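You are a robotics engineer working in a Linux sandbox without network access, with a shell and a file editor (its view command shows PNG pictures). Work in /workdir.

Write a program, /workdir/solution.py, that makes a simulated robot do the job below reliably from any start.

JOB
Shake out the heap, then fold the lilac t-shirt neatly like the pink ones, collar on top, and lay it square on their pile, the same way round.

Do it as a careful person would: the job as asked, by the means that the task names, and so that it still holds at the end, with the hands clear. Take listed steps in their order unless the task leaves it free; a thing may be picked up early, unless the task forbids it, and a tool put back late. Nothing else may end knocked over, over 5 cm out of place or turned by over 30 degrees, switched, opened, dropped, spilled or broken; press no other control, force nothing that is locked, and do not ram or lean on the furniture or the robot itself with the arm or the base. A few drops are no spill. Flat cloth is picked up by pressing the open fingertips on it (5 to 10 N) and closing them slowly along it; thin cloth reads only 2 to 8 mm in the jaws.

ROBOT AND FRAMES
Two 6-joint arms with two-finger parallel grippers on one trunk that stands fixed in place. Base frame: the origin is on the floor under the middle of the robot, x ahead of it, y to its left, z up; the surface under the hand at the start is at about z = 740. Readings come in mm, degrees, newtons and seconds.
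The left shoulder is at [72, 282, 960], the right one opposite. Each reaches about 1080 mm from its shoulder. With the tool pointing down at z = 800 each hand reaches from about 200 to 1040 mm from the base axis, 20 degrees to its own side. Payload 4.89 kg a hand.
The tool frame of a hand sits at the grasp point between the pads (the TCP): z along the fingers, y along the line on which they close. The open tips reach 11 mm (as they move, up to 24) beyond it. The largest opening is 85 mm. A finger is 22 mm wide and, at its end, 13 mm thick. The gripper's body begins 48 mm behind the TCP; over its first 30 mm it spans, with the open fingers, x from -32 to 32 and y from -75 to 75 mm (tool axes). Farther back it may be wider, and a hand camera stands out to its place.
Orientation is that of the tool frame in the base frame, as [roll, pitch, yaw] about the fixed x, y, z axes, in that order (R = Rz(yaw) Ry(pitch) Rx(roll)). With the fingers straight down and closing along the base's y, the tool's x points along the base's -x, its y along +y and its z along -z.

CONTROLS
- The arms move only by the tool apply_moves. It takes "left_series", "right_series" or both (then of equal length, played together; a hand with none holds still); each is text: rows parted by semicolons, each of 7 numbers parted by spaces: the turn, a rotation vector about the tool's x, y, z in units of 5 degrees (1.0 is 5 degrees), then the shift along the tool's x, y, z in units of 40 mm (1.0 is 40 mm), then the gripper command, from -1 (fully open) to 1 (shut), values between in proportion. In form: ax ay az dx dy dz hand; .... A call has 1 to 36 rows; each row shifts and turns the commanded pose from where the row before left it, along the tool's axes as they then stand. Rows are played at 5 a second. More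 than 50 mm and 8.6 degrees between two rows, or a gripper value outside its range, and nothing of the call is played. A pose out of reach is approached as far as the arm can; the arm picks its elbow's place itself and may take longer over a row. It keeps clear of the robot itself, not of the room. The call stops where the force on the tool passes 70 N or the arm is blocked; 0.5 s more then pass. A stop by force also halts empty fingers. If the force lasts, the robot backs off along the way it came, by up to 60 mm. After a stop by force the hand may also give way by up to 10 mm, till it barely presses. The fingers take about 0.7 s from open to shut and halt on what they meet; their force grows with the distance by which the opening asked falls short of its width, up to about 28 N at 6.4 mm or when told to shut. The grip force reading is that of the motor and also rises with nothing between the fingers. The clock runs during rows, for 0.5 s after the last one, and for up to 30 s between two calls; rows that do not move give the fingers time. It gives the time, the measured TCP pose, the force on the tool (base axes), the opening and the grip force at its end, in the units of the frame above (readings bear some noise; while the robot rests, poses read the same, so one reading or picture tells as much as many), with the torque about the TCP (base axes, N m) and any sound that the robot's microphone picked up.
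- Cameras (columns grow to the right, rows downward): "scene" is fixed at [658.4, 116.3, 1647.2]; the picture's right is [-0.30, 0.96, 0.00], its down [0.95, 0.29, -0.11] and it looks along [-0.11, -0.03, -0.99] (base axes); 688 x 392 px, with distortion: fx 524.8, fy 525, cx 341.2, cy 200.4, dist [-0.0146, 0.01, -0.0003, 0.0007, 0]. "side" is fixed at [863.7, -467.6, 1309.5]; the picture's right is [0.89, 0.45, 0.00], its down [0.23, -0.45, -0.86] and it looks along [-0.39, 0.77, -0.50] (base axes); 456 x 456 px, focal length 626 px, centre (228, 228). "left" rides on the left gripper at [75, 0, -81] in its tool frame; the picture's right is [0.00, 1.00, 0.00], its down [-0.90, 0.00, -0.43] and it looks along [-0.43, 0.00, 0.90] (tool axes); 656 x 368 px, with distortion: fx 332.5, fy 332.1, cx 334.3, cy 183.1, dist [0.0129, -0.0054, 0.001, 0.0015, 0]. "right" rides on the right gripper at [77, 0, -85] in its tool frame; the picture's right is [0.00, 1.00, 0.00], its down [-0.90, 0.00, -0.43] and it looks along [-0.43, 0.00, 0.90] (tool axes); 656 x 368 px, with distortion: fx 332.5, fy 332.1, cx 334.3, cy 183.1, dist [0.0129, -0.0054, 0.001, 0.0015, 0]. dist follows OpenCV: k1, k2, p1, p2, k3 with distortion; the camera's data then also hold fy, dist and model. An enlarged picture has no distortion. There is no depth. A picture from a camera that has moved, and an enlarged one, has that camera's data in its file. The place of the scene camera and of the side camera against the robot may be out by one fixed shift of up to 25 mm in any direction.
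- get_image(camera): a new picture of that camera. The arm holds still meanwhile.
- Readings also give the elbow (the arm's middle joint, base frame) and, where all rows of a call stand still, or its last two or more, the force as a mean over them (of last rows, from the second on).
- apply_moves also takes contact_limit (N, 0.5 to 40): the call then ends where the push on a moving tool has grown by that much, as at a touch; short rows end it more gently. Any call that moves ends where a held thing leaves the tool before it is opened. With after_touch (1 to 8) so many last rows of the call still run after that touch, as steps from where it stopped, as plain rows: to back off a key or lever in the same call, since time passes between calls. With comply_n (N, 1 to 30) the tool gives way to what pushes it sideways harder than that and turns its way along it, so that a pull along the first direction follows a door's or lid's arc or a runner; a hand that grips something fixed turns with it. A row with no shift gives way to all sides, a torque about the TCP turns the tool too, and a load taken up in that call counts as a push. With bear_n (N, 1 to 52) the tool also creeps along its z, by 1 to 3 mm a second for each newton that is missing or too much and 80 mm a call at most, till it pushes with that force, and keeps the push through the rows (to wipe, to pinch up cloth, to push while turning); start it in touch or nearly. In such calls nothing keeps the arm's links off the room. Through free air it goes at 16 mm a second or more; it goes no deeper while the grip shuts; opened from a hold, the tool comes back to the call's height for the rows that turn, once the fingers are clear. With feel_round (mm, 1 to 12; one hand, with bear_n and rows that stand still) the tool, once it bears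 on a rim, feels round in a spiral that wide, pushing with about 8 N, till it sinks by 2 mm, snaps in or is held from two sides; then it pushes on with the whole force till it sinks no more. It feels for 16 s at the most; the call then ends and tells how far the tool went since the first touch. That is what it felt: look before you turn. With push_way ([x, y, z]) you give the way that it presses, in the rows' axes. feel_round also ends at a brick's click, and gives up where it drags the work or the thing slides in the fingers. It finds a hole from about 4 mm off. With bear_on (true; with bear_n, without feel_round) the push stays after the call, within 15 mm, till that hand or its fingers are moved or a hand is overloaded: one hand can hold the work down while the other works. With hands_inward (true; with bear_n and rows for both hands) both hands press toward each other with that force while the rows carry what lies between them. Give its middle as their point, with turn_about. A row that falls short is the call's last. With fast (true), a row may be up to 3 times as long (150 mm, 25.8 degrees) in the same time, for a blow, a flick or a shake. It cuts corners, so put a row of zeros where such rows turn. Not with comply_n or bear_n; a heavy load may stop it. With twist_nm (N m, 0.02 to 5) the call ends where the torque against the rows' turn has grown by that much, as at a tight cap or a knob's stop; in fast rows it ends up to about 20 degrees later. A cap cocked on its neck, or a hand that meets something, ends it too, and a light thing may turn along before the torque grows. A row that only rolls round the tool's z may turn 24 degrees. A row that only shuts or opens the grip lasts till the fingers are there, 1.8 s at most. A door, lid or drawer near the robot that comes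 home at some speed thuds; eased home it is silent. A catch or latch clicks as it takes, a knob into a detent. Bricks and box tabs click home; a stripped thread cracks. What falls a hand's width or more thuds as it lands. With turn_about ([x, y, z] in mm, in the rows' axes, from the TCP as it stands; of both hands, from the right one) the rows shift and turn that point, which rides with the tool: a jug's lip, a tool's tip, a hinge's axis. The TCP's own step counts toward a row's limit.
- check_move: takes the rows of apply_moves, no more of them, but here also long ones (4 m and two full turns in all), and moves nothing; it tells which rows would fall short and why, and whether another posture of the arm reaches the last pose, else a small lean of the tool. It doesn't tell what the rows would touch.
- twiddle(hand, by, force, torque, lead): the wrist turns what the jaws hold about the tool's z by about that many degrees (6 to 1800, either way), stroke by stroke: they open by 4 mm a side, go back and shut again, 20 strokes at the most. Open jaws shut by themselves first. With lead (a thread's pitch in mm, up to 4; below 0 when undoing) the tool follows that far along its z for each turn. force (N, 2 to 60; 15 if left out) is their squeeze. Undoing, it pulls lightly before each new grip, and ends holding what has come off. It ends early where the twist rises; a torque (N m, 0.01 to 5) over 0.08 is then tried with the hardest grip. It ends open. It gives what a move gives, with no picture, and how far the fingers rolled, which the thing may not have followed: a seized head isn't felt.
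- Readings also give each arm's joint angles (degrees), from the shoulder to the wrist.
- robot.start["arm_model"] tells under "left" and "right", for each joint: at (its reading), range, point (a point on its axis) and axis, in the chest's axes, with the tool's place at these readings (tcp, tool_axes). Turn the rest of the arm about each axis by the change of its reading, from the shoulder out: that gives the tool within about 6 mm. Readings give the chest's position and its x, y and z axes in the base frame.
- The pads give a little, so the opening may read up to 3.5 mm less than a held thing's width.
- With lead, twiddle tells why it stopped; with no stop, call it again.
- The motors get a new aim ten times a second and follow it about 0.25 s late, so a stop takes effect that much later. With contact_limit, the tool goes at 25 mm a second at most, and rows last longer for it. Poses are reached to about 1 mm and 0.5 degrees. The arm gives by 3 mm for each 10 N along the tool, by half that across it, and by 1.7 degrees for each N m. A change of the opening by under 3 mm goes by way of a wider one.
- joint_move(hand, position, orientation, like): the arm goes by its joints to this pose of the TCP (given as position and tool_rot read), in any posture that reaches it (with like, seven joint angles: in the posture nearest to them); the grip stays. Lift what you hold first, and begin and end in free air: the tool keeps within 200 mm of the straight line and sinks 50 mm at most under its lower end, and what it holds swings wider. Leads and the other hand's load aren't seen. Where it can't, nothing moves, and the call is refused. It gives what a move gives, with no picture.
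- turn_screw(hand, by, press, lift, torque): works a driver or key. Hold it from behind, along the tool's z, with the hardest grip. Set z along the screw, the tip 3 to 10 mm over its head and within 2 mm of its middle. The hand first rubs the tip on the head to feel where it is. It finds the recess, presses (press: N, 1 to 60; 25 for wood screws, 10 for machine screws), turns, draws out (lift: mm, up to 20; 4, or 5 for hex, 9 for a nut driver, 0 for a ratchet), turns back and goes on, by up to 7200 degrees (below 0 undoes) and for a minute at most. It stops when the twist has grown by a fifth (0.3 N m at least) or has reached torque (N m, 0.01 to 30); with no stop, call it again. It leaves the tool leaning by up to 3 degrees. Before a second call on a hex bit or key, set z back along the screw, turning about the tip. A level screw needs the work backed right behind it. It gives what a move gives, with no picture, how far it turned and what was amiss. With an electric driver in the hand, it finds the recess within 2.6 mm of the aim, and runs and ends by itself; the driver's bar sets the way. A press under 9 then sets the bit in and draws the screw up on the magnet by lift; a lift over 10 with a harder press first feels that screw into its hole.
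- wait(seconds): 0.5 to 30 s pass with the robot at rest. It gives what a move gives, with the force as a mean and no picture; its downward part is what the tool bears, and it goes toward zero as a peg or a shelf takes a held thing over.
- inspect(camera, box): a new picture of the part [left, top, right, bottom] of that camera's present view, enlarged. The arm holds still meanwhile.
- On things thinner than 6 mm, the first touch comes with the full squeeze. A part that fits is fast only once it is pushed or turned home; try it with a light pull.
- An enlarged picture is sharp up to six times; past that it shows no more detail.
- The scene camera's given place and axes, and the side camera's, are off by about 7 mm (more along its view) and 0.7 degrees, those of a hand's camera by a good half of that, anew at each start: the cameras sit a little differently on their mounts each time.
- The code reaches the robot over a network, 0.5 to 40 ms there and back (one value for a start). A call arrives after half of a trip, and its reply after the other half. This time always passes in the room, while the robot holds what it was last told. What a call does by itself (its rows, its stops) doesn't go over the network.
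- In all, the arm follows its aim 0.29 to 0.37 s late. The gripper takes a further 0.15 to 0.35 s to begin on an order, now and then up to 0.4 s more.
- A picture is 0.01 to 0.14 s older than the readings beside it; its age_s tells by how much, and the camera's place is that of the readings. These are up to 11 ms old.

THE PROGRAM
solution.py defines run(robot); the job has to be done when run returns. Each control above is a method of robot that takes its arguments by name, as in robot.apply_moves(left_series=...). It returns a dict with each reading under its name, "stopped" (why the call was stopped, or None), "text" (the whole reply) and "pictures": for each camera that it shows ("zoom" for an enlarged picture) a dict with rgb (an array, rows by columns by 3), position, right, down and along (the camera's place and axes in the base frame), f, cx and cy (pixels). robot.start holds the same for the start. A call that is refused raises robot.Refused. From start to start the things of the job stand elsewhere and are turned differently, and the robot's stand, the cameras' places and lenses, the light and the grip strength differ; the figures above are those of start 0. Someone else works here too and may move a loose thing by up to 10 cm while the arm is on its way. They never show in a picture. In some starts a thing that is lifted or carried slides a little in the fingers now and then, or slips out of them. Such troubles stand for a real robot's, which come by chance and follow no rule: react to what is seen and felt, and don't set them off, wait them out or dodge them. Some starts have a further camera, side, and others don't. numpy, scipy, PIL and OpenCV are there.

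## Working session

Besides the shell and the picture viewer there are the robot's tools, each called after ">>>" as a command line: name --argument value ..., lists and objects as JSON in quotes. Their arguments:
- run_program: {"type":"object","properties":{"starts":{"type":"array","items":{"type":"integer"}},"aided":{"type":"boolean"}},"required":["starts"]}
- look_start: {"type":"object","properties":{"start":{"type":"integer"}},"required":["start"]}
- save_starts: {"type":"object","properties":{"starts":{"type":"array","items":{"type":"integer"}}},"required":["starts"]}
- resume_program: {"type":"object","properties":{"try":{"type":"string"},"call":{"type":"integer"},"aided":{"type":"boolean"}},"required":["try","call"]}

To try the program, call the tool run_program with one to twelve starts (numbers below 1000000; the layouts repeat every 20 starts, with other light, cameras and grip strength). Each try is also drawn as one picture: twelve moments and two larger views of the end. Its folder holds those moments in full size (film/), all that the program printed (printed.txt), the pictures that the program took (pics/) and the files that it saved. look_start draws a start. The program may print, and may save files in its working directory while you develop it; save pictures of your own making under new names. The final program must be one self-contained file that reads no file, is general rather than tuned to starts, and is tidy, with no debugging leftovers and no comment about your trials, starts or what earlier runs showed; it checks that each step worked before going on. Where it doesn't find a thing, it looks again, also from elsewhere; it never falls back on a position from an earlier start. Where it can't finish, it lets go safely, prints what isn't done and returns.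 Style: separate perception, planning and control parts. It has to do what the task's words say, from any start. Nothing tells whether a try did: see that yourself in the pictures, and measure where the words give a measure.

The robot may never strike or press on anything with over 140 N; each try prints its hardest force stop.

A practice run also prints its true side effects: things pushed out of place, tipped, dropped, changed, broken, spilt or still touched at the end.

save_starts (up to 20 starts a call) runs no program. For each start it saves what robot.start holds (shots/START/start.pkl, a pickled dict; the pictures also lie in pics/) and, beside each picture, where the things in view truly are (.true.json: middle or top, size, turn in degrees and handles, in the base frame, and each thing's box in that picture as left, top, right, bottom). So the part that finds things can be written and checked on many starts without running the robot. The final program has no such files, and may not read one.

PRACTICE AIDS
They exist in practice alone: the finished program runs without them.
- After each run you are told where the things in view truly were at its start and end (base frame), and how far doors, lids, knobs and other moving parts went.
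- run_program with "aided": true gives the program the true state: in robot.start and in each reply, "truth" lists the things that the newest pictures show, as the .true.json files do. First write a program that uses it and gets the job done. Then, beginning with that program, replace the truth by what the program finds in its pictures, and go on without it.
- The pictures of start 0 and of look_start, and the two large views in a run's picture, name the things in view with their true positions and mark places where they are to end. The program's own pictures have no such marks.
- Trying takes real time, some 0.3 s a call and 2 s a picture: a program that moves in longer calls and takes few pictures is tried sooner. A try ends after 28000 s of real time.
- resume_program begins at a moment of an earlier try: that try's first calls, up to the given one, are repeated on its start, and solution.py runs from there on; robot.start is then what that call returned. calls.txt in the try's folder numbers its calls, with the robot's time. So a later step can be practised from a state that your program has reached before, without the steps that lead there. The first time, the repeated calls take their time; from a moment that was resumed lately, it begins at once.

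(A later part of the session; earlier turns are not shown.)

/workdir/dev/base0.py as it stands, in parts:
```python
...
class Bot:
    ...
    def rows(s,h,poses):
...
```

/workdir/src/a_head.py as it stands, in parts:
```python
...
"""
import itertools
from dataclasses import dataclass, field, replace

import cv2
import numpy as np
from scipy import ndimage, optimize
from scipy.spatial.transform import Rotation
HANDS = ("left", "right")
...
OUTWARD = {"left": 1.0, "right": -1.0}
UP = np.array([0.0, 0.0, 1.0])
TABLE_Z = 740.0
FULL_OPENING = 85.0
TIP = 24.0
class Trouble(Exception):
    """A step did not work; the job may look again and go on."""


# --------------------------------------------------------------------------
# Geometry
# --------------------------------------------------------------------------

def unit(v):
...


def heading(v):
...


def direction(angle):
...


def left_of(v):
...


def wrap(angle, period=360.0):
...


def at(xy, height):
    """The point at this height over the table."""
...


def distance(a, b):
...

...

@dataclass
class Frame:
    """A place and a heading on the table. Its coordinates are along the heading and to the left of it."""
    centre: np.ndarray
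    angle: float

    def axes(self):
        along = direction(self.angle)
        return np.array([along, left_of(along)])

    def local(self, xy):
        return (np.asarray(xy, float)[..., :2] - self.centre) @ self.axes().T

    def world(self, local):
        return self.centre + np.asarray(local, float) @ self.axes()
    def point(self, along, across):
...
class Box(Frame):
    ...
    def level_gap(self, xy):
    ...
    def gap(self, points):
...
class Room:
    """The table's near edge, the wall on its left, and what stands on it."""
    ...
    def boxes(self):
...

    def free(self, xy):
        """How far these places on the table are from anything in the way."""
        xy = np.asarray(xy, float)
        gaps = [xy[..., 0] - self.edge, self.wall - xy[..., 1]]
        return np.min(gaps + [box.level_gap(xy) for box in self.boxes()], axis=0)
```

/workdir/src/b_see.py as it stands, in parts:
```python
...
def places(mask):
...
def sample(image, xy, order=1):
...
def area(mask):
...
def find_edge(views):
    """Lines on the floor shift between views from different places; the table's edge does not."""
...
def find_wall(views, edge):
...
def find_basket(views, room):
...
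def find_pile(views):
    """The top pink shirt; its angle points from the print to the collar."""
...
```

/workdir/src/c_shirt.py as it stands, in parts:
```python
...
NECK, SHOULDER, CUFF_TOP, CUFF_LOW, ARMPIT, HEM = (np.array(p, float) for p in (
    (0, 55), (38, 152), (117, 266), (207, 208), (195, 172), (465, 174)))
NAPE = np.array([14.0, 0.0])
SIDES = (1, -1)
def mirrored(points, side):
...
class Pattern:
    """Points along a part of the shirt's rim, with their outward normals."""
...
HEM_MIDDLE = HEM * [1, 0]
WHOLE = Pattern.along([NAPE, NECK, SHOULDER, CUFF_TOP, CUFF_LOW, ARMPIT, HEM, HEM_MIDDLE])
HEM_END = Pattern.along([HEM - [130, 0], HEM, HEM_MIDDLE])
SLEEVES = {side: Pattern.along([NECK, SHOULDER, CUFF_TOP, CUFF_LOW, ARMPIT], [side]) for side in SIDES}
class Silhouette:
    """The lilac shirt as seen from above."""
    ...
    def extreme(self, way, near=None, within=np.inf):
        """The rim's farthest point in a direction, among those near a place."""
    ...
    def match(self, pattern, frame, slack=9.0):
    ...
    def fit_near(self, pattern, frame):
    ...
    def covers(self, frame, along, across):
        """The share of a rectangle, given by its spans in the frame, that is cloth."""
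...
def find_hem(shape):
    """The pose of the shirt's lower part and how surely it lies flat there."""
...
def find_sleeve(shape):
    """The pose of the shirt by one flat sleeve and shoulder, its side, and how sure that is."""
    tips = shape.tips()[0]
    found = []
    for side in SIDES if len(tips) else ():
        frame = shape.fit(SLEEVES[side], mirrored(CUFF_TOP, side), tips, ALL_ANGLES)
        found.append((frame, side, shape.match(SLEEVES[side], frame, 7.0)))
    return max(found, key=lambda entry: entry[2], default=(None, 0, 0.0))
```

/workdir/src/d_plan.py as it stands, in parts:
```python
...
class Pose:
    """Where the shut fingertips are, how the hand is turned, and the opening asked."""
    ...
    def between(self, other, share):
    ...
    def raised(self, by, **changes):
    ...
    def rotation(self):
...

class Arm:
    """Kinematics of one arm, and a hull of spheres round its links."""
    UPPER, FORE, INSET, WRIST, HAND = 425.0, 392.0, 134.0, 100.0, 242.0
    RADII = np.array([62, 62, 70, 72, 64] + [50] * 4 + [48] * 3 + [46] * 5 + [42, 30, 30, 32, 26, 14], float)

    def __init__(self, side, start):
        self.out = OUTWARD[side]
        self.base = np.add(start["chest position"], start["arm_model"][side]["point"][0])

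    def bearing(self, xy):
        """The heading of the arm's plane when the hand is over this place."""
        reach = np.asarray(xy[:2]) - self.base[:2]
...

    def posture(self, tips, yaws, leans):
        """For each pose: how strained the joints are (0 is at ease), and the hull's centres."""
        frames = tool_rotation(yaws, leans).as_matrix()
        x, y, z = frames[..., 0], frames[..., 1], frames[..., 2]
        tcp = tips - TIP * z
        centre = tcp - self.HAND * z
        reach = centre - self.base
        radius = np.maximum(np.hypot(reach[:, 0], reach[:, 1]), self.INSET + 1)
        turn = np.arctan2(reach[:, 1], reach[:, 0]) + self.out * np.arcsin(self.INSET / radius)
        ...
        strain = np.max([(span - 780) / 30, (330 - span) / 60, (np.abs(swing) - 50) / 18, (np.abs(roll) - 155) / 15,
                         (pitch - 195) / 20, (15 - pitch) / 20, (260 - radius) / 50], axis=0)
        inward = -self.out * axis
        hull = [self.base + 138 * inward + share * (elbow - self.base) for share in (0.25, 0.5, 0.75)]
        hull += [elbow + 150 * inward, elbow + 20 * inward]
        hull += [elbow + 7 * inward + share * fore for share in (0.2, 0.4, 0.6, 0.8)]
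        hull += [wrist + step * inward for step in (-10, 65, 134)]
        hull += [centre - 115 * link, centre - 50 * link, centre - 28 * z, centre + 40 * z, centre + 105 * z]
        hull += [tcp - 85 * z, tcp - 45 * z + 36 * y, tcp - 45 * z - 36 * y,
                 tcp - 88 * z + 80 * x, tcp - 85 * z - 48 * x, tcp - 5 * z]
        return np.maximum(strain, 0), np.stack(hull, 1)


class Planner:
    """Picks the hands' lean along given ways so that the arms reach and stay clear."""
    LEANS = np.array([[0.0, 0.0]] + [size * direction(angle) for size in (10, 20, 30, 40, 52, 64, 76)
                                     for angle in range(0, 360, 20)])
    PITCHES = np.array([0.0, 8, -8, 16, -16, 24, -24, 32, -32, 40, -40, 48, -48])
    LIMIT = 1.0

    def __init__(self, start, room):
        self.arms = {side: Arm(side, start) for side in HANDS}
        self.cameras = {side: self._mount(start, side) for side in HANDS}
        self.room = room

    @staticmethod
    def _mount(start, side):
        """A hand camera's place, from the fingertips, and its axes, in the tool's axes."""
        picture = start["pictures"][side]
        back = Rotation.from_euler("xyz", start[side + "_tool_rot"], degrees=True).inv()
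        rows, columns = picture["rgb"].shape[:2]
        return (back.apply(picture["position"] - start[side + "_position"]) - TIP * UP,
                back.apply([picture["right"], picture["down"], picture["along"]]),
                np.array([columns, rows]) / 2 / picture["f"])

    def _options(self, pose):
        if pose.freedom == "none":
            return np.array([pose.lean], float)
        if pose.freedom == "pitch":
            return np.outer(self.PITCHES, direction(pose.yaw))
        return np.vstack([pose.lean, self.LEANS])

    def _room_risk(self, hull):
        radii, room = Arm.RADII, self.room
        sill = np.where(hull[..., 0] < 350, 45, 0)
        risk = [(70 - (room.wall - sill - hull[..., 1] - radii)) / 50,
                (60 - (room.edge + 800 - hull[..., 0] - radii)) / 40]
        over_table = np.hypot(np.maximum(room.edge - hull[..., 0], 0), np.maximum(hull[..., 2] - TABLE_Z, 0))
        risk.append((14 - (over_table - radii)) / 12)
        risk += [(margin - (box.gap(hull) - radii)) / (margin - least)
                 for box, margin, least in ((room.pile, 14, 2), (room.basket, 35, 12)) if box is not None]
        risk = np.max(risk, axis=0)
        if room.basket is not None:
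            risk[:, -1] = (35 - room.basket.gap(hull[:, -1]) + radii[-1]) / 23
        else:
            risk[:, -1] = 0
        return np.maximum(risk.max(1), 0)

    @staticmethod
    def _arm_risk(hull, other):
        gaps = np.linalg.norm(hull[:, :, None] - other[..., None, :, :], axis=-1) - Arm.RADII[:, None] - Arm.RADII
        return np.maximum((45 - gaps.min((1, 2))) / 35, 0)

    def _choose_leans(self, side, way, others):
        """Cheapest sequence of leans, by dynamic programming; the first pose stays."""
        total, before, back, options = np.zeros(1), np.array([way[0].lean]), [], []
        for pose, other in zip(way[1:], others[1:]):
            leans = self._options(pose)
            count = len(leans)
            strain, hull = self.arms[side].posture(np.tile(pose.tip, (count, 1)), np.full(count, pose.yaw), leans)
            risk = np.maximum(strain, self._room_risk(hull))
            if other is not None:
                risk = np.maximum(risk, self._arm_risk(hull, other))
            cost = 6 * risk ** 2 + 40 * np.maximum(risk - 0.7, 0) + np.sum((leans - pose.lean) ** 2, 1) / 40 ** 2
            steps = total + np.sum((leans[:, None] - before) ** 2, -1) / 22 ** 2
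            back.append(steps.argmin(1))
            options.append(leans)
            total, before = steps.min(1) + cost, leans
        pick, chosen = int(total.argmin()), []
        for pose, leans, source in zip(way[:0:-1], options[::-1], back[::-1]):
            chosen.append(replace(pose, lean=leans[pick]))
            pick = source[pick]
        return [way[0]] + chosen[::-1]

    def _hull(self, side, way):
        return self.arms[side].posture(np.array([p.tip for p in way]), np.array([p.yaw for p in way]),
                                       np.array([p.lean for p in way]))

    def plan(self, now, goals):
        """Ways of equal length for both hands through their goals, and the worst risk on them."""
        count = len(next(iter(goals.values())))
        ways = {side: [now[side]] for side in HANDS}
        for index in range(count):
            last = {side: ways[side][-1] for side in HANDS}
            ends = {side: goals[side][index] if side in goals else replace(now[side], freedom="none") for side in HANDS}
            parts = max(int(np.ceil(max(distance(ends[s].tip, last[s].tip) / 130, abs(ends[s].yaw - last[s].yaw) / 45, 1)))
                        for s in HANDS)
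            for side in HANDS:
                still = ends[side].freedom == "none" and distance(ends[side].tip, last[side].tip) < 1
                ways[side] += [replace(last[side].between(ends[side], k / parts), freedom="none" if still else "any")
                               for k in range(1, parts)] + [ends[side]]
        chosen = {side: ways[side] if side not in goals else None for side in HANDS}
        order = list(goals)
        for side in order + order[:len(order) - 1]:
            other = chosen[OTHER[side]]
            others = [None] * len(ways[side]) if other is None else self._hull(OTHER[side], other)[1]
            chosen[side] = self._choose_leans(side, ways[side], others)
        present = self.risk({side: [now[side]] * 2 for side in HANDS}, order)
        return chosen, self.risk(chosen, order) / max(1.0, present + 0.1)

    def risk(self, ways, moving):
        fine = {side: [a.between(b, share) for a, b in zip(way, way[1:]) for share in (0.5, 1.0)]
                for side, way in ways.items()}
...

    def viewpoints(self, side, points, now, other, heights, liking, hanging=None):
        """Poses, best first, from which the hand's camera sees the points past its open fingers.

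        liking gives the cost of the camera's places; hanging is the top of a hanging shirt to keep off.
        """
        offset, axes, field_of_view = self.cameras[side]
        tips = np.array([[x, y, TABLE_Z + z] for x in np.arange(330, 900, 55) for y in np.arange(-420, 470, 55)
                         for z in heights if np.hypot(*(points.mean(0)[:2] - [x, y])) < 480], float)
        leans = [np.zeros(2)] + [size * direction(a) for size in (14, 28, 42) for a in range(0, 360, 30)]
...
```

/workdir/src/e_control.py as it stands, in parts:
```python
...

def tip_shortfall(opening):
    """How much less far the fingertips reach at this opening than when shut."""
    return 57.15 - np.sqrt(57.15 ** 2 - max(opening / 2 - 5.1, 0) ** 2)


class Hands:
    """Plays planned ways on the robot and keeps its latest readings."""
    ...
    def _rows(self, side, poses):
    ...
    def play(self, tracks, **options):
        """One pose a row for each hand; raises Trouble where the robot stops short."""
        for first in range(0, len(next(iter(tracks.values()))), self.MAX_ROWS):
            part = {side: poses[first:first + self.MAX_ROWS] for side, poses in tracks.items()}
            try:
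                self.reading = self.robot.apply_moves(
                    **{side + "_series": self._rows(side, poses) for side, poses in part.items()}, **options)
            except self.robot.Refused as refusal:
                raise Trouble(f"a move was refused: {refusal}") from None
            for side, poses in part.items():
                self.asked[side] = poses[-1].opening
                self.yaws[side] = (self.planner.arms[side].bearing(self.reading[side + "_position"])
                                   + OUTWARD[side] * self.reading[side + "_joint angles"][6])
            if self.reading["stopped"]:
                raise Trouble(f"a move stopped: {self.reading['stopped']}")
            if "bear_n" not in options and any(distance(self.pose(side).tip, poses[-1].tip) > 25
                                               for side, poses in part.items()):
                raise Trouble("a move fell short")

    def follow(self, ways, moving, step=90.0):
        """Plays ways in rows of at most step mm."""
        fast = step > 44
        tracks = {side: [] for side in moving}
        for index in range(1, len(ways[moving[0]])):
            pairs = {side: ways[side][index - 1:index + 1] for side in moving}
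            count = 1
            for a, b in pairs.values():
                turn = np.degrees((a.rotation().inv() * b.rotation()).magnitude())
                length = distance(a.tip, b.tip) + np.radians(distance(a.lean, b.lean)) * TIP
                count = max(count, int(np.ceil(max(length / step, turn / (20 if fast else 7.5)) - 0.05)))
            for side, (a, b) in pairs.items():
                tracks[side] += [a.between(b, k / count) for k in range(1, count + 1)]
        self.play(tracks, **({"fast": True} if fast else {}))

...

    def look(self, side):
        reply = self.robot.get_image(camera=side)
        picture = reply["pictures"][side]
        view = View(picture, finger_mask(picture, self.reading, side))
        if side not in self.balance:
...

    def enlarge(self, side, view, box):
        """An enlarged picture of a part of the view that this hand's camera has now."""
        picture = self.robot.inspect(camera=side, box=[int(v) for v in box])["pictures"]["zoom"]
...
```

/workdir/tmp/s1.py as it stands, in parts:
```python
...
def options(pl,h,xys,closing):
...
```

View /workdir/tmp/a.png

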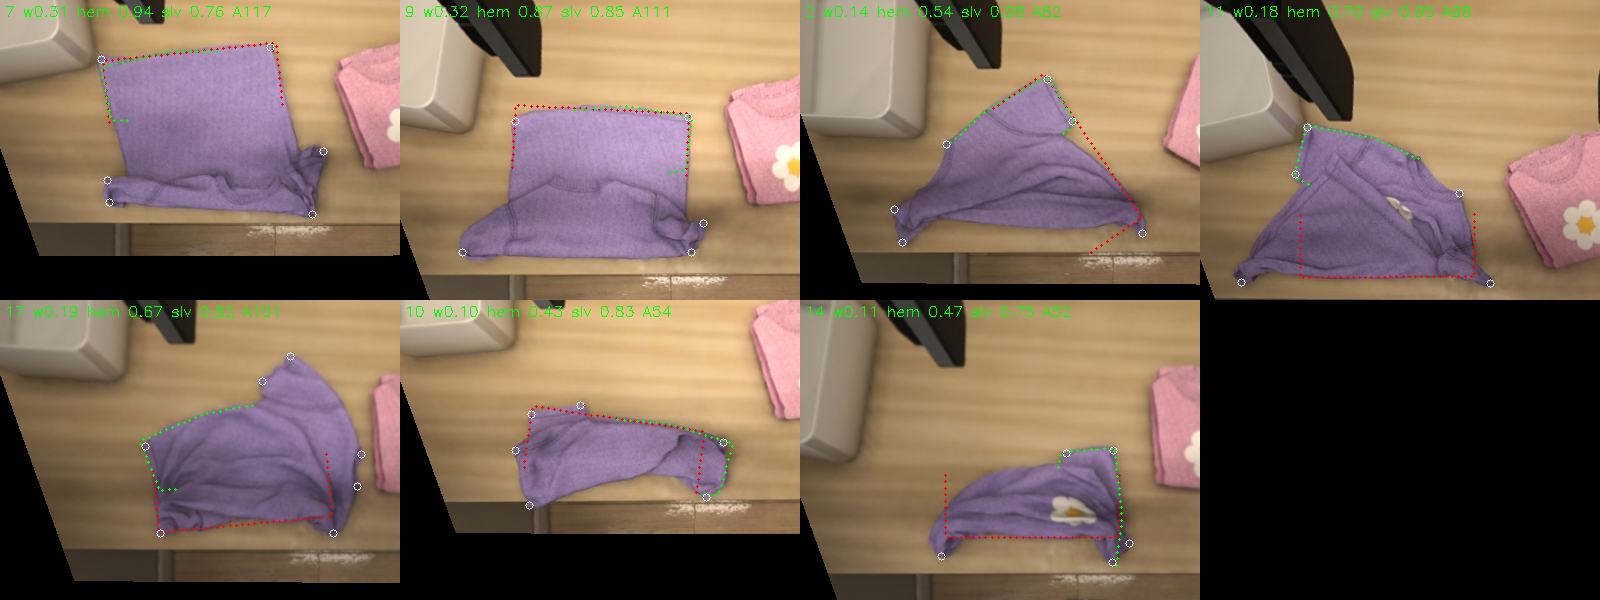

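```bash
cd /workdir; python3 - <<'E'
p='src/c_shirt.py'; s=open(p).read()
s=s.replace('''        found.append((frame, side, shape.match(SLEEVES[side], frame, 7.0)))
''','''        cornered = np.linalg.norm(tips - frame.world(mirrored(CUFF_LOW, side)), axis=1).min() < 22
        body = shape.covers(frame, (70, 240), (40 * side, 150 * side))
        found.append((frame, side, shape.match(SLEEVES[side], frame, 7.0) * body * (1.0 if cornered else 0.7)))
''')
open(p,'w').write(s)

p='src/d_plan.py'; s=open(p).read()
s=s.replace('''class Arm:
''','''@dataclass
class Grip:
    """A place to pinch: the fingers close along the heading, give or take the leeway."""
    xy: np.ndarray
    closing: float
    leeway: float = 0.0
    height: float = 0.0
    opening: float = 40.0
    force: float = 6.0
    roll: float = 0.0


class Arm:
''')
s=s.replace("[46] * 5 + [42, 30, 30, 32, 26, 14], float)","[46] * 5 + [42, 28, 28, 32, 26, 17, 17, 12, 12], float)\n    FINGERS = 4")
s=s.replace("def posture(self, tips, yaws, leans):","def posture(self, tips, yaws, leans, openings):")
s=s.replace('''        hull += [tcp - 85 * z, tcp - 45 * z + 36 * y, tcp - 45 * z - 36 * y,
                 tcp - 88 * z + 80 * x, tcp - 85 * z - 48 * x, tcp - 5 * z]
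''','''        half = np.reshape(openings, (-1, 1)) / 2
        hull += [tcp - 85 * z] + [tcp - 60 * z + sign * (34 + half / 3) * y for sign in (1, -1)]
        hull += [tcp - 88 * z + 80 * x, tcp - 85 * z - 48 * x]
        hull += [tcp + ahead * z + sign * (half + out) * y for ahead, out in ((-18, 10), (12, 5)) for sign in (1, -1)]
''')
a=s.index('    def _room_risk'); b=s.index('    def _choose_leans')
s=s[:a]+'''    def _room_risk(self, hull):
        radii, room = Arm.RADII, self.room
        finger = np.arange(len(radii)) >= len(radii) - Arm.FINGERS
        sill = np.where(hull[..., 0] < 350, 45, 0)
        risk = [(70 - (room.wall - sill - hull[..., 1] - radii)) / 50,
                (60 - (room.edge + 800 - hull[..., 0] - radii)) / 40]
        over_table = np.hypot(np.maximum(room.edge - hull[..., 0], 0), np.maximum(hull[..., 2] - TABLE_Z, 0))
        risk.append(np.where(finger, 0, (14 - (over_table - radii)) / 12))
        if room.pile is not None:
            risk.append((12 - (room.pile.gap(hull + 20 * finger[:, None] * UP) - radii)) / 14)
        if room.basket is not None:
            risk.append((32 - (room.basket.gap(hull) - radii)) / 22)
        return np.maximum(np.max(risk, axis=(0, 2)), 0)

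    def _arm_risk(self, hull, other):
        """The risk that the arms meet, for hulls that broadcast against each other."""
        hull, other = hull.astype(np.float32), other.astype(np.float32)
        squares = (np.sum(hull ** 2, -1)[..., :, None] + np.sum(other ** 2, -1)[..., None, :]
                   - 2 * hull @ np.swapaxes(other, -1, -2))
        gaps = np.sqrt(np.maximum(squares, 0)) - (Arm.RADII[:, None] + Arm.RADII).astype(np.float32)
        return np.maximum((55 + self.caution - gaps.min((-1, -2))) / 38, 0)

'''+s[b:]
s=s.replace("        self.room = room\n","        self.room = room\n        self.caution = 0.0\n")
s=s.replace("np.full(count, pose.yaw), leans)","np.full(count, pose.yaw), leans,\n                                                   pose.opening)")
s=s.replace("np.array([p.lean for p in way]))","np.array([p.lean for p in way]), np.array([p.opening for p in way]))")
s=s.replace('''        if pose.freedom == "pitch":
            return np.outer(self.PITCHES, direction(pose.yaw))
''','')
s=s.replace("PITCHES = np.array([0.0, 8, -8, 16, -16, 24, -24, 32, -32, 40, -40, 48, -48])","PITCHES = np.array([0.0, 8, -8, 16, -16, 24, -24, 32, -32, 40, -40])")
a=s.index('    def viewpoints')
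s=s[:a]+'''    def _stances(self, side, grip):
        """The hand's possible poses on a grip, with their costs and hulls. Both fingertips stay level."""
        bearing = self.arms[side].bearing(grip.xy)
        poses, costs = [], []
        for deviation, half_turn in itertools.product(np.unique(np.linspace(-1, 1, 7) * grip.leeway), (0, 180)):
            yaw = bearing + wrap(grip.closing + deviation + half_turn - 90 - bearing)
            for pitch in self.PITCHES:
                lowest_edge = 10 * np.sin(np.radians(abs(pitch)))
                xy = grip.xy + np.clip(pitch / 2, -8, 8) * direction(yaw)
                lean = pitch * direction(yaw) + grip.roll * direction(grip.closing)
                poses.append(Pose(at(xy, grip.height + lowest_edge), yaw, lean, grip.opening, "none"))
                costs.append((pitch / 35) ** 2 + (deviation / 45) ** 2 + ((yaw - bearing) / 110) ** 2)
        strain, hull = self._hull(side, poses)
        risks = np.maximum(strain, self._room_risk(hull))
        best = np.argsort(np.add(costs, self._price(risks)))[:60]
        return [poses[i] for i in best], np.add(costs, self._price(risks))[best], risks[best], hull[best]

    def _stance_sets(self, grips):
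        """For each combination of yaws the cheapest poses of the gripping hands, with cost and risk."""
        poses, costs, risks, hulls = zip(*(self._stances(side, grip) for side, grip in grips.items()))
        cost, risk = costs[0], risks[0]
        if len(grips) == 2:
            clash = self._arm_risk(hulls[0][:, None], hulls[1])
            cost = costs[0][:, None] + costs[1] + self._price(clash)
            risk = np.maximum(np.maximum.outer(*risks), clash)
        sets = {}
        for index in zip(*np.unravel_index(np.argsort(cost, axis=None)[:1500], cost.shape)):
            chosen = {side: options[i] for side, options, i in zip(grips, poses, index)}
            sets.setdefault(tuple(pose.yaw for pose in chosen.values()), (cost[index], risk[index], chosen, grips))
        return list(sets.values())

    def choose_grips(self, choices, idle, afterwards):
        """Of several sets of grips, the one that suits the arms best, there and on the ways afterwards."""
        sets = sorted((entry for grips in choices for entry in self._stance_sets(grips)), key=lambda entry: entry[0])
        rated = []
        for cost, risk, poses, grips in [entry for entry in sets if entry[1] <= self.LIMIT][:8]:
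            if rated and cost > min(rated, key=lambda entry: entry[0])[0]:
                break
            later = self.plan({**idle, **poses}, afterwards(poses))[1]
            if later <= self.LIMIT:
                rated.append((cost + self._price(later) / 2, poses, grips))
        if not rated:
            raise Unreachable("the arms cannot get at the cloth there")
        return min(rated, key=lambda entry: entry[0])[1:]
'''
s=s.replace("cost = 6 * risk ** 2 + 40 * np.maximum(risk - 0.7, 0) + np.sum","cost = self._price(risk) + np.sum")
s=s.replace('''    def _choose_leans''','''    @staticmethod
    def _price(risk):
        return 6 * risk ** 2 + 40 * np.maximum(risk - 0.7, 0)

    def _choose_leans''')
a=s.index('    @staticmethod\n    def _mount'); b=s.index('    def _options')
s=s[:a]+s[b:]
s=s.replace("        self.cameras = {side: self._mount(start, side) for side in HANDS}\n","")
open(p,'w').write(s)

p='src/a_head.py'; s=open(p).read()
s=s.replace('''may look again and go on."""
''','''may look again and go on."""


class Unreachable(Trouble):
    """No way was found for the arms; nothing has moved."""
''')
s=s.replace('''    def free(self, xy):
        """How far these places on the table are from anything in the way."""
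        xy = np.asarray(xy, float)
        gaps = [xy[..., 0] - self.edge, self.wall - xy[..., 1]]
        return np.min(gaps + [box.level_gap(xy) for box in self.boxes()], axis=0)
''','''    def free(self, xy):
        """How far these places on the table are from anything in the way."""
        xy = np.asarray(xy, float)
        gaps = [xy[..., 0] - self.edge, self.wall - xy[..., 1]]
        return np.min(gaps + [box.level_gap(xy) for box in self.boxes()], axis=0)

    def surface(self, xy):
        """The height of what cloth lies on at this place."""
        return self.pile.height if self.pile.level_gap(xy) < 20 else 0.0
''')
open(p,'w').write(s)
E
cat > src/d_plan2.py <<'E'


# --------------------------------------------------------------------------
# Planning: what to do with the cloth
# --------------------------------------------------------------------------

FOLD_LINE = 104.0
BUNDLE_LENGTH = 238.0
HEM_GRIP = HEM - [16, 14]


def choose_lane(room):
    """The frame in which the flat shirt, collar towards the robot, has most room to be folded."""
    best, best_score = None, -np.inf
    necks = np.stack(np.meshgrid(room.edge + np.arange(-20.0, 45, 10), np.arange(-150.0, 400, 5)), -1).reshape(-1, 2)
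    for angle in np.arange(-20.0, 10.1, 2.5):
        def placed(points):
            return necks[:, None] + Frame(np.zeros(2), angle).world(points)
        rim = placed(WHOLE.points[::2])
        cuffs = placed([[150, 255], [150, -255]])
        gaps = [room.basket.level_gap(rim) - 5, room.pile.level_gap(rim), room.wall - 200 - rim[..., 1],
                room.basket.level_gap(placed([HEM_GRIP])) - 78, room.pile.level_gap(placed([[450, -195]])) - 10,
                room.pile.level_gap(cuffs) - 10, cuffs[..., 0] - room.edge - 30]
        score = (np.minimum(np.min([gap.min(1) for gap in gaps], axis=0), 30) - 0.25 * abs(angle)
                 + 0.1 * (necks[:, 0] - room.edge) - 0.4 * np.maximum(necks[:, 0] - 450, 0))
        if score.max() > best_score:
            best, best_score = Frame(necks[score.argmax()], angle), score.max()
    return best


def held(pose, xy, height, turn=0.0, lean=(0.0, 0.0)):
    """A pose on the way of a hand that holds cloth; the planner may change its lean."""
    return Pose(at(xy, height), pose.yaw + turn, np.array(lean, float), 0.0)


def width_of(poses):
    return distance(poses["left"].tip[:2], poses["right"].tip[:2])


def pair_way(poses, stations):
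    """Ways for two hands that carry the shirt. A station is a frame between them, their height and distance."""
    facing = heading(poses["left"].tip - poses["right"].tip) - 90
    return {side: [held(pose, frame.point(0, OUTWARD[side] * width / 2), height, wrap(frame.angle - facing))
                   for frame, height, width in stations] for side, pose in poses.items()}


def eased(ways, arms):
    """The ways with no wrist turned far; the cloth twists a little instead."""
    def ease(side, pose):
        bearing = arms[side].bearing(pose.tip)
        return replace(pose, yaw=float(np.clip(pose.yaw, bearing - 100, bearing + 100)))
    return {side: [ease(side, pose) for pose in way] for side, way in ways.items()}


def lift_off(poses, towards, height=170.0):
    """The first station: up from the table, and a part of the way to a place."""
    middle = (poses["left"].tip + poses["right"].tip)[:2] / 2
    return (Frame(middle + 0.25 * (towards - middle), heading(poses["left"].tip - poses["right"].tip) - 90),
            height, 0.9 * width_of(poses))


def hang_by_one(pose, lane, room):
    """The left hand lifts the shirt clear, then trails it out to the left."""
    top = np.array([room.edge + 250, lane.point(250, -50)[1]])
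    end = np.array([room.edge + 70, room.wall - 215])
    up = [held(pose, pose.tip[:2] + 0.3 * (top - pose.tip[:2]), 230), held(pose, top, 610)]
    down = [held(pose, top, 570), held(pose, top + 0.62 * (end - top), 270), held(pose, end, 14)]
    return {"left": up}, {"left": down}


def hang_by_two(poses, lane):
    """Both hands lift the shirt, spread between them."""
    station = Frame(lane.point(290, 0), lane.angle / 2)
    return pair_way(poses, [lift_off(poses, station.centre), (station, 450, width_of(poses))])


def trail_to_robot(poses, lane, room):
    """Both hands lay the hanging shirt down towards the robot, so that its lowest part lies flat."""
    width = width_of(poses)
    start, end = lane.point(390, 0), lane.point((room.edge + 45 - lane.centre[0]), 0)
    return pair_way(poses, [(Frame(start, lane.angle / 2), 390, width), (Frame(end, 0.0), 14, width)])


def lay_by_hem(poses, lane, width):
    """Both hands lift the shirt by its hem and lay it in the lane, collar first."""
    def station(along, height):
        return Frame(lane.point(along, 0), lane.angle), height, width
    up = pair_way(poses, [lift_off(poses, lane.point(150, 0)), station(130, 545)])
    down = pair_way(poses, [station(-25, 490), station(40, 400), station(HEM_GRIP[0] - 40, 36), station(HEM_GRIP[0], 8)])
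    return up, down


def lay_crosswise(poses, lane, room, width):
    """Both hands lay the hem down pointing at the robot, where either hand can take either corner."""
    middle = np.array([room.edge + 45 + width / 2, lane.point(200, -90)[1]])
    stations = [lift_off(poses, middle), (Frame(middle + [0, 220], -40.0), 430, width),
                (Frame(middle + [0, 250], -80.0), 280, width), (Frame(middle, -90.0), 10, width)]
    return pair_way(poses, stations)


def fold_arc(pose, start, end, landing):
    """A hand's way from one place on the table over to another, turning the cloth over."""
    radius = distance(start, end) / 2
    way = []
    for angle in (40, 90, 140, 180):
        share = (1 - np.cos(np.radians(angle))) / 2
        height = 4 + 0.8 * radius * np.sin(np.radians(angle)) + (landing - 4) * np.sqrt(share)
        lean = (1 - share) * pose.lean + 40 * share * unit(start - end)
        way.append(held(pose, pose.tip[:2] + share * (end - pose.tip[:2]), height, 0.0, lean))
    return way


def lay_on_pile(pose, bundle, pile, bite):
    """The right hand lifts the bundle by its fold and lays it on the pile, which turns it collar up."""
    turn = wrap(pile.angle - bundle.angle)
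    end = -BUNDLE_LENGTH / 2 + bite
    hang = BUNDLE_LENGTH - bite
    start = pose.tip[:2]
    up = [held(pose, start - 50 * direction(bundle.angle), 110), held(pose, start - 130 * direction(bundle.angle), hang + 60),
          held(pose, pile.point(end + hang + 25, 0), pile.height + hang + 45, turn)]
    down = [held(pose, pile.point(end + along, 0), pile.height + height, turn, lean * direction(pile.angle))
            for along, height, lean in ((hang + 25, hang + 12, 0), (hang / 2 + 10, hang / 2 + 5, 25), (0, 20, 50))]
    return {"right": up}, {"right": down}
E
python3 - <<'E'
p='/workdir/src/e_control.py'; s=open(p).read()
s=s.replace('''            if self.reading["stopped"]:
''','''            if "contact_limit" in options:
                return
            if self.reading["stopped"]:
''')
a=s.index('    def follow'); b=s.index('    def look')
s=s[:a]+'''    @staticmethod
    def _tracks(ways, moving, step):
        """The ways cut into rows of at most step mm."""
        tracks = {side: [] for side in moving}
        for index in range(1, len(ways[moving[0]])):
            pairs = {side: ways[side][index - 1:index + 1] for side in moving}
            count = 1
            for a, b in pairs.values():
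                turn = np.degrees((a.rotation().inv() * b.rotation()).magnitude())
                length = distance(a.tip, b.tip) + np.radians(distance(a.lean, b.lean)) * TIP
                count = max(count, int(np.ceil(max(length / step, turn / (20 if step > 44 else 7.5)) - 0.05)))
            for side, (a, b) in pairs.items():
                tracks[side] += [a.between(b, k / count) for k in range(1, count + 1)]
        return tracks

    def _in_reach(self, tracks):
        """Asks the robot whether it would get through the rows."""
        stride = len(next(iter(tracks.values()))) // self.MAX_ROWS + 1
        try:
            reply = self.robot.check_move(**{side + "_series": self._rows(side, poses[::-stride][::-1])
                                             for side, poses in tracks.items()})
        except self.robot.Refused:
            return True
        return all(float(gap) < 12 for gap in re.findall(r"short by ([\\d.]+) mm", reply["text"]))

    def move(self, goals, step=90.0):
        """Takes hands through their lists of goals, in rows of at most step mm."""
        for caution in (0.0, 25.0, 50.0):
            self.planner.caution = caution
            ways, _ = self.planner.plan(self.poses(), goals)
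            self.planner.caution = 0.0
            tracks = self._tracks(ways, list(goals), step)
            if self.planner.rate(ways, list(goals)) <= self.planner.LIMIT and self._in_reach(tracks):
                return self.play(tracks, **({"fast": True} if step > 44 else {}))
        raise Unreachable("there is no clear way for the arms")

    def holds(self, side):
        return self.asked[side] == 0 and self.opening(side) > 0.8

    def check_hold(self, sides):
        for side in sides:
            if not self.holds(side):
                raise Trouble(f"the {side} hand has no hold of the shirt")

    def carry(self, goals, step=80.0):
        self.move(goals, step)
        self.check_hold(goals)

    def pinch(self, poses, force, slides):
        """From above the poses: presses the open fingertips on the cloth and shuts them along it."""
        self.move({side: [pose.raised(8)] for side, pose in poses.items()}, step=35)
        now = self.poses()
        self.play({side: [now[side]] + [replace(now[side], tip=now[side].tip + share * np.r_[slides[side], 0], opening=0)
                                        for share in (0.5, 1, 1)] for side in poses}, bear_n=force)
        self.check_hold(poses)

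    def shake(self, sides, stroke):
        now = self.poses()
        self.play({side: [replace(now[side], tip=now[side].tip + share * np.asarray(stroke))
                          for share in (1, 1, 0, 0, 1, 1, 0, 0)] for side in sides}, fast=True)
        self.check_hold(sides)

    def stretch(self, widest):
        """Draws the hands apart till the cloth between them is taut."""
        now = self.poses()
        apart = unit(now["left"].tip - now["right"].tip)
        steps = np.arange(10.0, (widest - width_of(now)) / 2, 10.0)
        if len(steps):
            self.play({side: [replace(now[side], tip=now[side].tip + OUTWARD[side] * step * apart) for step in steps]
                       for side in HANDS}, contact_limit=2.5)
            self.check_hold(HANDS)

    def release(self, sides, opening=45.0):
        self.play({side: [replace(self.pose(side), opening=opening)] for side in sides})

'''+s[b:]
a=s.index('\n    def enlarge'); s=s[:a]
s=s.replace('''def tip_shortfall(opening):
    """How much less far the fingertips reach at this opening than when shut."""
    return 57.15 - np.sqrt(57.15 ** 2 - max(opening / 2 - 5.1, 0) ** 2)


''','')
open(p,'w').write(s)
p='/workdir/src/a_head.py'; s=open(p).read()
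s=s.replace("import itertools\n","import itertools\nimport re\n").replace("ndimage, optimize","ndimage")
open(p,'w').write(s)
p='/workdir/src/d_plan.py'; s=open(p).read()
s=s.replace('''        present = self.risk({side: [now[side]] * 2 for side in HANDS}, order)
        return chosen, self.risk(chosen, order) / max(1.0, present + 0.1)

    def risk(self, ways, moving):
''','''        return chosen, self.rate(chosen, order)

    def rate(self, ways, moving):
        """The worst risk on the ways; a way may start from a tight spot if it gets no tighter."""
        present = self._risk({side: [way[0]] * 2 for side, way in ways.items()}, moving)
        return self._risk(ways, moving) / max(1.0, present + 0.1)

    def _risk(self, ways, moving):
''')
open(p,'w').write(s)
E
cat > src/f_job.py <<'E'


# --------------------------------------------------------------------------
# The job
# --------------------------------------------------------------------------

def folded_pattern(sides):
    """The rim of the shirt with these sides folded in."""
    corner = NECK + (SHOULDER - NECK) * (FOLD_LINE - NECK[1]) / (SHOULDER[1] - NECK[1])
    flat = [NAPE, NECK, SHOULDER, CUFF_TOP, CUFF_LOW, ARMPIT, HEM, HEM_MIDDLE]
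    folded = [NAPE, NECK, corner, np.array([HEM[0], FOLD_LINE]), HEM_MIDDLE]
    left, right = (Pattern.along(folded if side in sides else flat, [side]) for side in SIDES)
    return left + right


BUNDLE = Pattern.along([np.array(p) for p in ((5.0, 0.0), (5.0, FOLD_LINE), (BUNDLE_LENGTH, FOLD_LINE), (BUNDLE_LENGTH, 0.0))])


class Job:
    MAX_ROUNDS = 16

    def __init__(self, robot):
        self.room = Room()
        self.planner = Planner(robot.start, self.room)
        self.hands = Hands(robot, self.planner)
        self.lane = None
        self.let_go_at = {}
        self.hangs = 0

    # Looking

    def look_from(self, **poses):
        now = self.hands.poses()
        self.hands.move({side: [replace(now[side], tip=at(now[side].tip, max(now[side].tip[2] - TABLE_Z, 150)), freedom="any"),
                                replace(pose, opening=FULL_OPENING)] for side, pose in poses.items()}, step=120)
        return [self.hands.look(side) for side in poses]

    def survey(self):
        room = self.room
        views = self.look_from(left=Pose(at((470, 300), 440), 0.0, np.array([-20.0, 0])),
                               right=Pose(at((540, -20), 390), 0.0, np.array([-30.0, 0])))
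        room.edge = find_edge(views)
        room.wall = find_wall(views, room.edge)
        views += self.look_from(left=Pose(at((room.edge + 150, room.wall - 270), 460), 0.0),
                                right=Pose(at((room.edge + 150, -230), 410), 0.0, np.array([-5.0, 0])))
        room.basket = find_basket(views, room)
        room.pile = find_pile(views[3:]) or find_pile(views)
        self.lane = choose_lane(room)

    def overview(self, height=6.0):
        middle = self.lane.point(200, 0)[1]
        views = self.look_from(**{side: Pose(at((self.room.edge + 80, middle + 130 * OUTWARD[side]), 490), 0.0,
                                             np.array([-3.0, 0])) for side in HANDS})
        return Silhouette(views, height)

    # Taking hold

    def rest_pose(self, side):
        y = self.room.wall - 260 if side == "left" else -420
        return Pose(at((self.room.edge + 20, y), 440), 20 * OUTWARD[side], opening=FULL_OPENING)

    def take(self, choices, afterwards):
        """Pinches the cloth at the best of the choices and returns the hands' poses."""
        idle = {side: self.rest_pose(side) for side in HANDS}
        poses, grips = self.planner.choose_grips(choices, idle, afterwards)
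        self.hands.move({side: [poses[side].raised(150, freedom="any"), poses[side].raised(60)] if side in poses
                         else [idle[side]] * 2 for side in HANDS}, step=110)
        slides = {side: self.slide(pose, grips[side]) for side, pose in poses.items()}
        self.hands.pinch(poses, max(grip.force for grip in grips.values()), slides)
        return {side: self.hands.pose(side) for side in poses}, grips

    @staticmethod
    def slide(pose, grip):
        """The hand follows half of the closing inwards, so that the inner finger does not drag the cloth."""
        line = direction(pose.yaw + 90)
        return line * (line @ direction(grip.closing)) * 0.4 * grip.opening

    def tip_grip(self, shape, tip, depth=15.0):
        inward = shape.inward(tip)
        xy = tip + depth * inward
        return Grip(xy, heading(inward), 90.0, self.room.surface(xy))

    def put_down(self, sides):
        self.let_go_at = {side: self.hands.pose(side).tip[:2] for side in sides}
        self.hands.release(sides)

    # Spreading the shirt

    def hang_by_one(self, shape, tips):
        """Shakes the shirt out by the first of the tips that the left hand can get at."""
        def ways(pose):
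            return [eased(part, self.planner.arms) for part in hang_by_one(pose, self.lane, self.room)]
        for tip in tips:
            try:
                poses, _ = self.take([{"left": self.tip_grip(shape, tip)}], lambda poses: joined(*ways(poses["left"])))
            except Unreachable:
                continue
            up, down = ways(poses["left"])
            self.hands.carry(up, 100)
            if self.hangs == 0:
                self.hands.shake(["left"], [0, 0, -90])
            self.hands.carry(down, 70)
            self.put_down(["left"])
            self.hangs += 1
            return
        raise Unreachable("the shirt lies out of the left hand's reach")

    def hang_by_two(self, shape, tips):
        grips = [self.tip_grip(shape, tip) for tip in tips]
        arms = self.planner.arms

        def way(poses):
            up = eased(hang_by_two(poses, self.lane), arms)
            return joined(up, eased(trail_to_robot({side: up[side][-1] for side in HANDS}, self.lane, self.room), arms))
        poses, _ = self.take([dict(zip(HANDS, order)) for order in (grips, grips[::-1])], way)
        self.hands.carry(eased(hang_by_two(poses, self.lane), arms), 100)
        self.hands.stretch(530)
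        self.hands.shake(HANDS, [0, 0, -70])
        self.hands.carry(eased(trail_to_robot(self.hands.poses(), self.lane, self.room), arms), 70)
        self.put_down(HANDS)
        self.hangs = 0

    def hem_grips(self, shape, frame):
        """Grips on the left and the right hem corner, as seen from the collar."""
        grips = []
        for side in SIDES:
            corner = frame.local(shape.extreme(mirrored([1, 1], side) @ frame.axes(), frame.world(mirrored(HEM, side)), 45))
            xy = frame.world(corner + mirrored(HEM_GRIP - HEM, side))
            grips.append(Grip(xy, frame.angle - 90 * side, 45.0, self.room.surface(xy)))
        return grips

    def lay_by_hem(self, grips):
        width = min(distance(grips[0].xy, grips[1].xy), 2 * HEM_GRIP[1]) - 20
        width = max(width, 285)
        poses, _ = self.take([dict(zip(HANDS, grips))], lambda poses: joined(*lay_by_hem(poses, self.lane, width)))
        up, down = lay_by_hem(poses, self.lane, width)
        self.hands.carry(up, 100)
        self.hands.shake(HANDS, [0, 0, -50])
        self.hands.carry(down, 60)
        self.put_down(HANDS)

    def lay_crosswise(self, grips):
        width = 285.0

        def way(poses):
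            return eased(lay_crosswise(poses, self.lane, self.room, width), self.planner.arms)
        poses, _ = self.take([dict(zip(HANDS, grips))], way)
        self.hands.carry(way(poses), 80)
        self.put_down(HANDS)

    def spread(self):
        """Works on the shirt till it lies flat on its face in the lane; returns its frame."""
        last = None
        for _ in range(self.MAX_ROUNDS):
            try:
                shape = self.overview()
                if last == "hem" and area(shape.flower) < 1500:
                    frame = shape.fit_near(WHOLE, self.lane)
                    if self.lies_flat(shape, frame):
                        return shape, frame
                last = self.improve(shape, last)
            except Trouble as trouble:
                print(f"Trying again: {trouble}.")
                self.let_go()
                last = None
        raise Trouble("the shirt could not be spread flat")

    def lies_flat(self, shape, frame):
        return shape.match(WHOLE, frame, 14) > 0.75 and all(shape.match(SLEEVES[side], frame, 25) > 0.7 for side in SIDES)

    def improve(self, shape, last):
        """One more lift and lay, by the best landmarks in sight. Returns which kind it was."""
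        if last == "crosswise":
            across = unit(self.let_go_at["left"] - self.let_go_at["right"])
            onward = -left_of(across)
            grips = []
            for side in ("right", "left"):
                corner = shape.extreme(onward + OUTWARD[side] * across, self.let_go_at[side], 50)
                grips.append(Grip(corner - 16 * onward - 14 * OUTWARD[side] * across, heading(-OUTWARD[side] * across), 45.0))
            self.lay_by_hem(grips)
            return "hem"
        if last == "one":
            top = self.let_go_at["left"]
            tail = shape.rim[np.linalg.norm(shape.rim - top, axis=1).argmax()]
            if self.hangs > 1 and distance(top, tail) > 420:
                self.hang_by_two(shape, [shape.extreme(top - shape.middle, top, 50), tail])
                return "two"
            self.hang_by_one(shape, [tail, *self.outliers(shape)])
            return "one"
        frame, sureness = find_hem(shape)
        if last == "hem":
            frame = shape.fit_near(HEM_END, self.lane)
            sureness = shape.match(HEM_END, frame, 20)
        if sureness > 0.76:
            grips = self.hem_grips(shape, frame)
            if area(shape.flower) > 3500 and 110 < frame.local(places(shape.flower).mean(0))[0] < 230:
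                self.lay_crosswise(grips)
                return "crosswise"
            self.lay_by_hem(grips)
            return "hem"
        frame, side, sureness = find_sleeve(shape)
        if sureness > 0.7:
            cuff = shape.extreme(mirrored([-0.2, 1], side) @ frame.axes(), frame.world(mirrored(CUFF_TOP, side)), 25)
            local = frame.local(shape.rim)
            beyond = -side * local[:, 1] - 3 * np.maximum(local[:, 0] - 220, 0)
            if beyond.max() > 110:
                self.hang_by_two(shape, [cuff, shape.rim[beyond.argmax()]])
                return "two"
            self.hangs = 1
            self.hang_by_one(shape, [cuff, *self.outliers(shape)])
            return "one"
        self.hangs = 0 if last is None else 1
        self.hang_by_one(shape, self.outliers(shape))
        return "one"

    def outliers(self, shape):
        """The shirt's corners, those first that stick out most and have room round them."""
        tips, fullness = shape.tips()
        scores = np.linalg.norm(tips - shape.middle, axis=1) - 300 * fullness + 2 * np.minimum(self.room.free(tips), 50)
        for place in self.let_go_at.values():
            scores -= 150 * (np.linalg.norm(tips - place, axis=1) < 80)
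        return list(tips[np.argsort(-scores)])

    # Folding

    def fold(self, moves, landing):
        """Each move is a grip and the place to which the cloth that it holds is turned over."""
        def way(poses):
            ways = {}
            for side, pose in poses.items():
                grip, end = min(moves, key=lambda move: distance(move[0].xy, pose.tip[:2]))
                ways[side] = fold_arc(pose, grip.xy, end, landing)
            return ways
        grips = [grip for grip, _ in moves]
        poses, _ = self.take([dict(zip(HANDS, order)) for order in (grips, grips[::-1])], way)
        ways = way(poses)
        self.hands.carry(ways, 40)
        self.put_down(HANDS)
        now = self.hands.poses()
        onward = {side: np.r_[unit((ways[side][-1].tip - ways[side][0].tip)[:2]), 0] for side in HANDS}
        self.hands.move({side: [replace(now[side], tip=now[side].tip + 45 * onward[side], freedom="any")] for side in HANDS}, 30)

    def fold_side(self, shape, frame, side, landing):
        moves = []
        for along, opening in ((150, 40), (HEM_GRIP[0] - 6, 34)):
            line = np.c_[np.full(120, along), side * np.arange(100.0, 340, 2)]
            edge = abs(line[np.argmax(sample(shape.gap, frame.world(line)) > 0), 1])
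            grip = Grip(frame.point(along, side * (edge + 6 - opening / 2)), frame.angle - 90 * side, 30.0, opening=opening)
            moves.append((grip, frame.point(along, side * (2 * FOLD_LINE - (edge + 6 - opening)))))
        self.fold(moves, landing)

    def fold_in_half(self, shape, frame):
        moves = []
        for side in SIDES:
            line = np.c_[np.arange(380.0, 540, 2), np.full(80, 72 * side)]
            edge = line[np.argmax(sample(shape.gap, frame.world(line)) > 0), 0]
            grip = Grip(frame.point(edge - 17, 72 * side), frame.angle + 180, 30.0, 4.0, 46.0, 8.0)
            moves.append((grip, frame.point(2 * BUNDLE_LENGTH + 10 - (edge - 40), 72 * side)))
        self.fold(moves, 26)

    def place(self, shape, frame):
        line = np.c_[np.arange(150.0, 330, 2), np.zeros(90)]
        edge = line[np.argmax(sample(shape.gap, frame.world(line)) > 0), 0]
        grip = Grip(frame.point(edge - 18, 0), frame.angle + 180, 0.0, 14.0, 60.0, 10.0, 12.0)
        bite = 35.0
        poses, _ = self.take([{"right": grip}], lambda poses: joined(*lay_on_pile(poses["right"], frame, self.room.pile, bite)))
        up, down = lay_on_pile(poses["right"], frame, self.room.pile, bite)
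        self.hands.carry(up, 60)
        self.hands.carry(down, 40)
        self.put_down(["right"])
        now = self.hands.pose("right")
        back = -np.r_[direction(self.room.pile.angle), 0]
        self.hands.move({"right": [replace(now, tip=now.tip + 60 * back + 25 * UP, freedom="any")]}, 30)

    def let_go(self):
        """Lowers whatever the hands hold onto the table and opens them."""
        sides = [side for side in HANDS if self.hands.holds(side)]
        now = self.hands.poses()
        try:
            if any(now[side].tip[2] > TABLE_Z + 90 for side in sides):
                spots = {side: self.lane.point(200, 150 * OUTWARD[side] * (len(sides) - 1)) for side in sides}
                self.hands.move({side: [held(now[side], spots[side], max(now[side].tip[2] - TABLE_Z - 100, 150)),
                                        held(now[side], spots[side], 70)] if side in sides
                                 else [now[side].raised(30, freedom="any"), self.rest_pose(side)] for side in HANDS})
        except Trouble:
            pass
        self.hands.release(HANDS)
        self.let_go_at = {}

    def run(self):
        self.survey()
        shape, frame = self.spread()
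        self.fold_side(shape, frame, 1, 14)
        shape = self.overview()
        frame = shape.fit_near(folded_pattern([1]), frame)
        self.fold_side(shape, frame, -1, 18)
        shape = self.overview(10)
        frame = shape.fit_near(folded_pattern(SIDES), frame)
        self.fold_in_half(shape, frame)
        shape = self.overview(18)
        frame = shape.fit_near(BUNDLE, frame)
        self.place(shape, frame)
        self.overview(50)


def run(robot):
    Job(robot).run()
E
python3 - <<'E'
p='/workdir/src/d_plan2.py'; s=open(p).read()
s=s.replace('''def eased(''','''def joined(*parts):
    return {side: [pose for part in parts for pose in part[side]] for side in parts[0]}


def eased(''')
open(p,'w').write(s)
E
```

```text
(no output)
```

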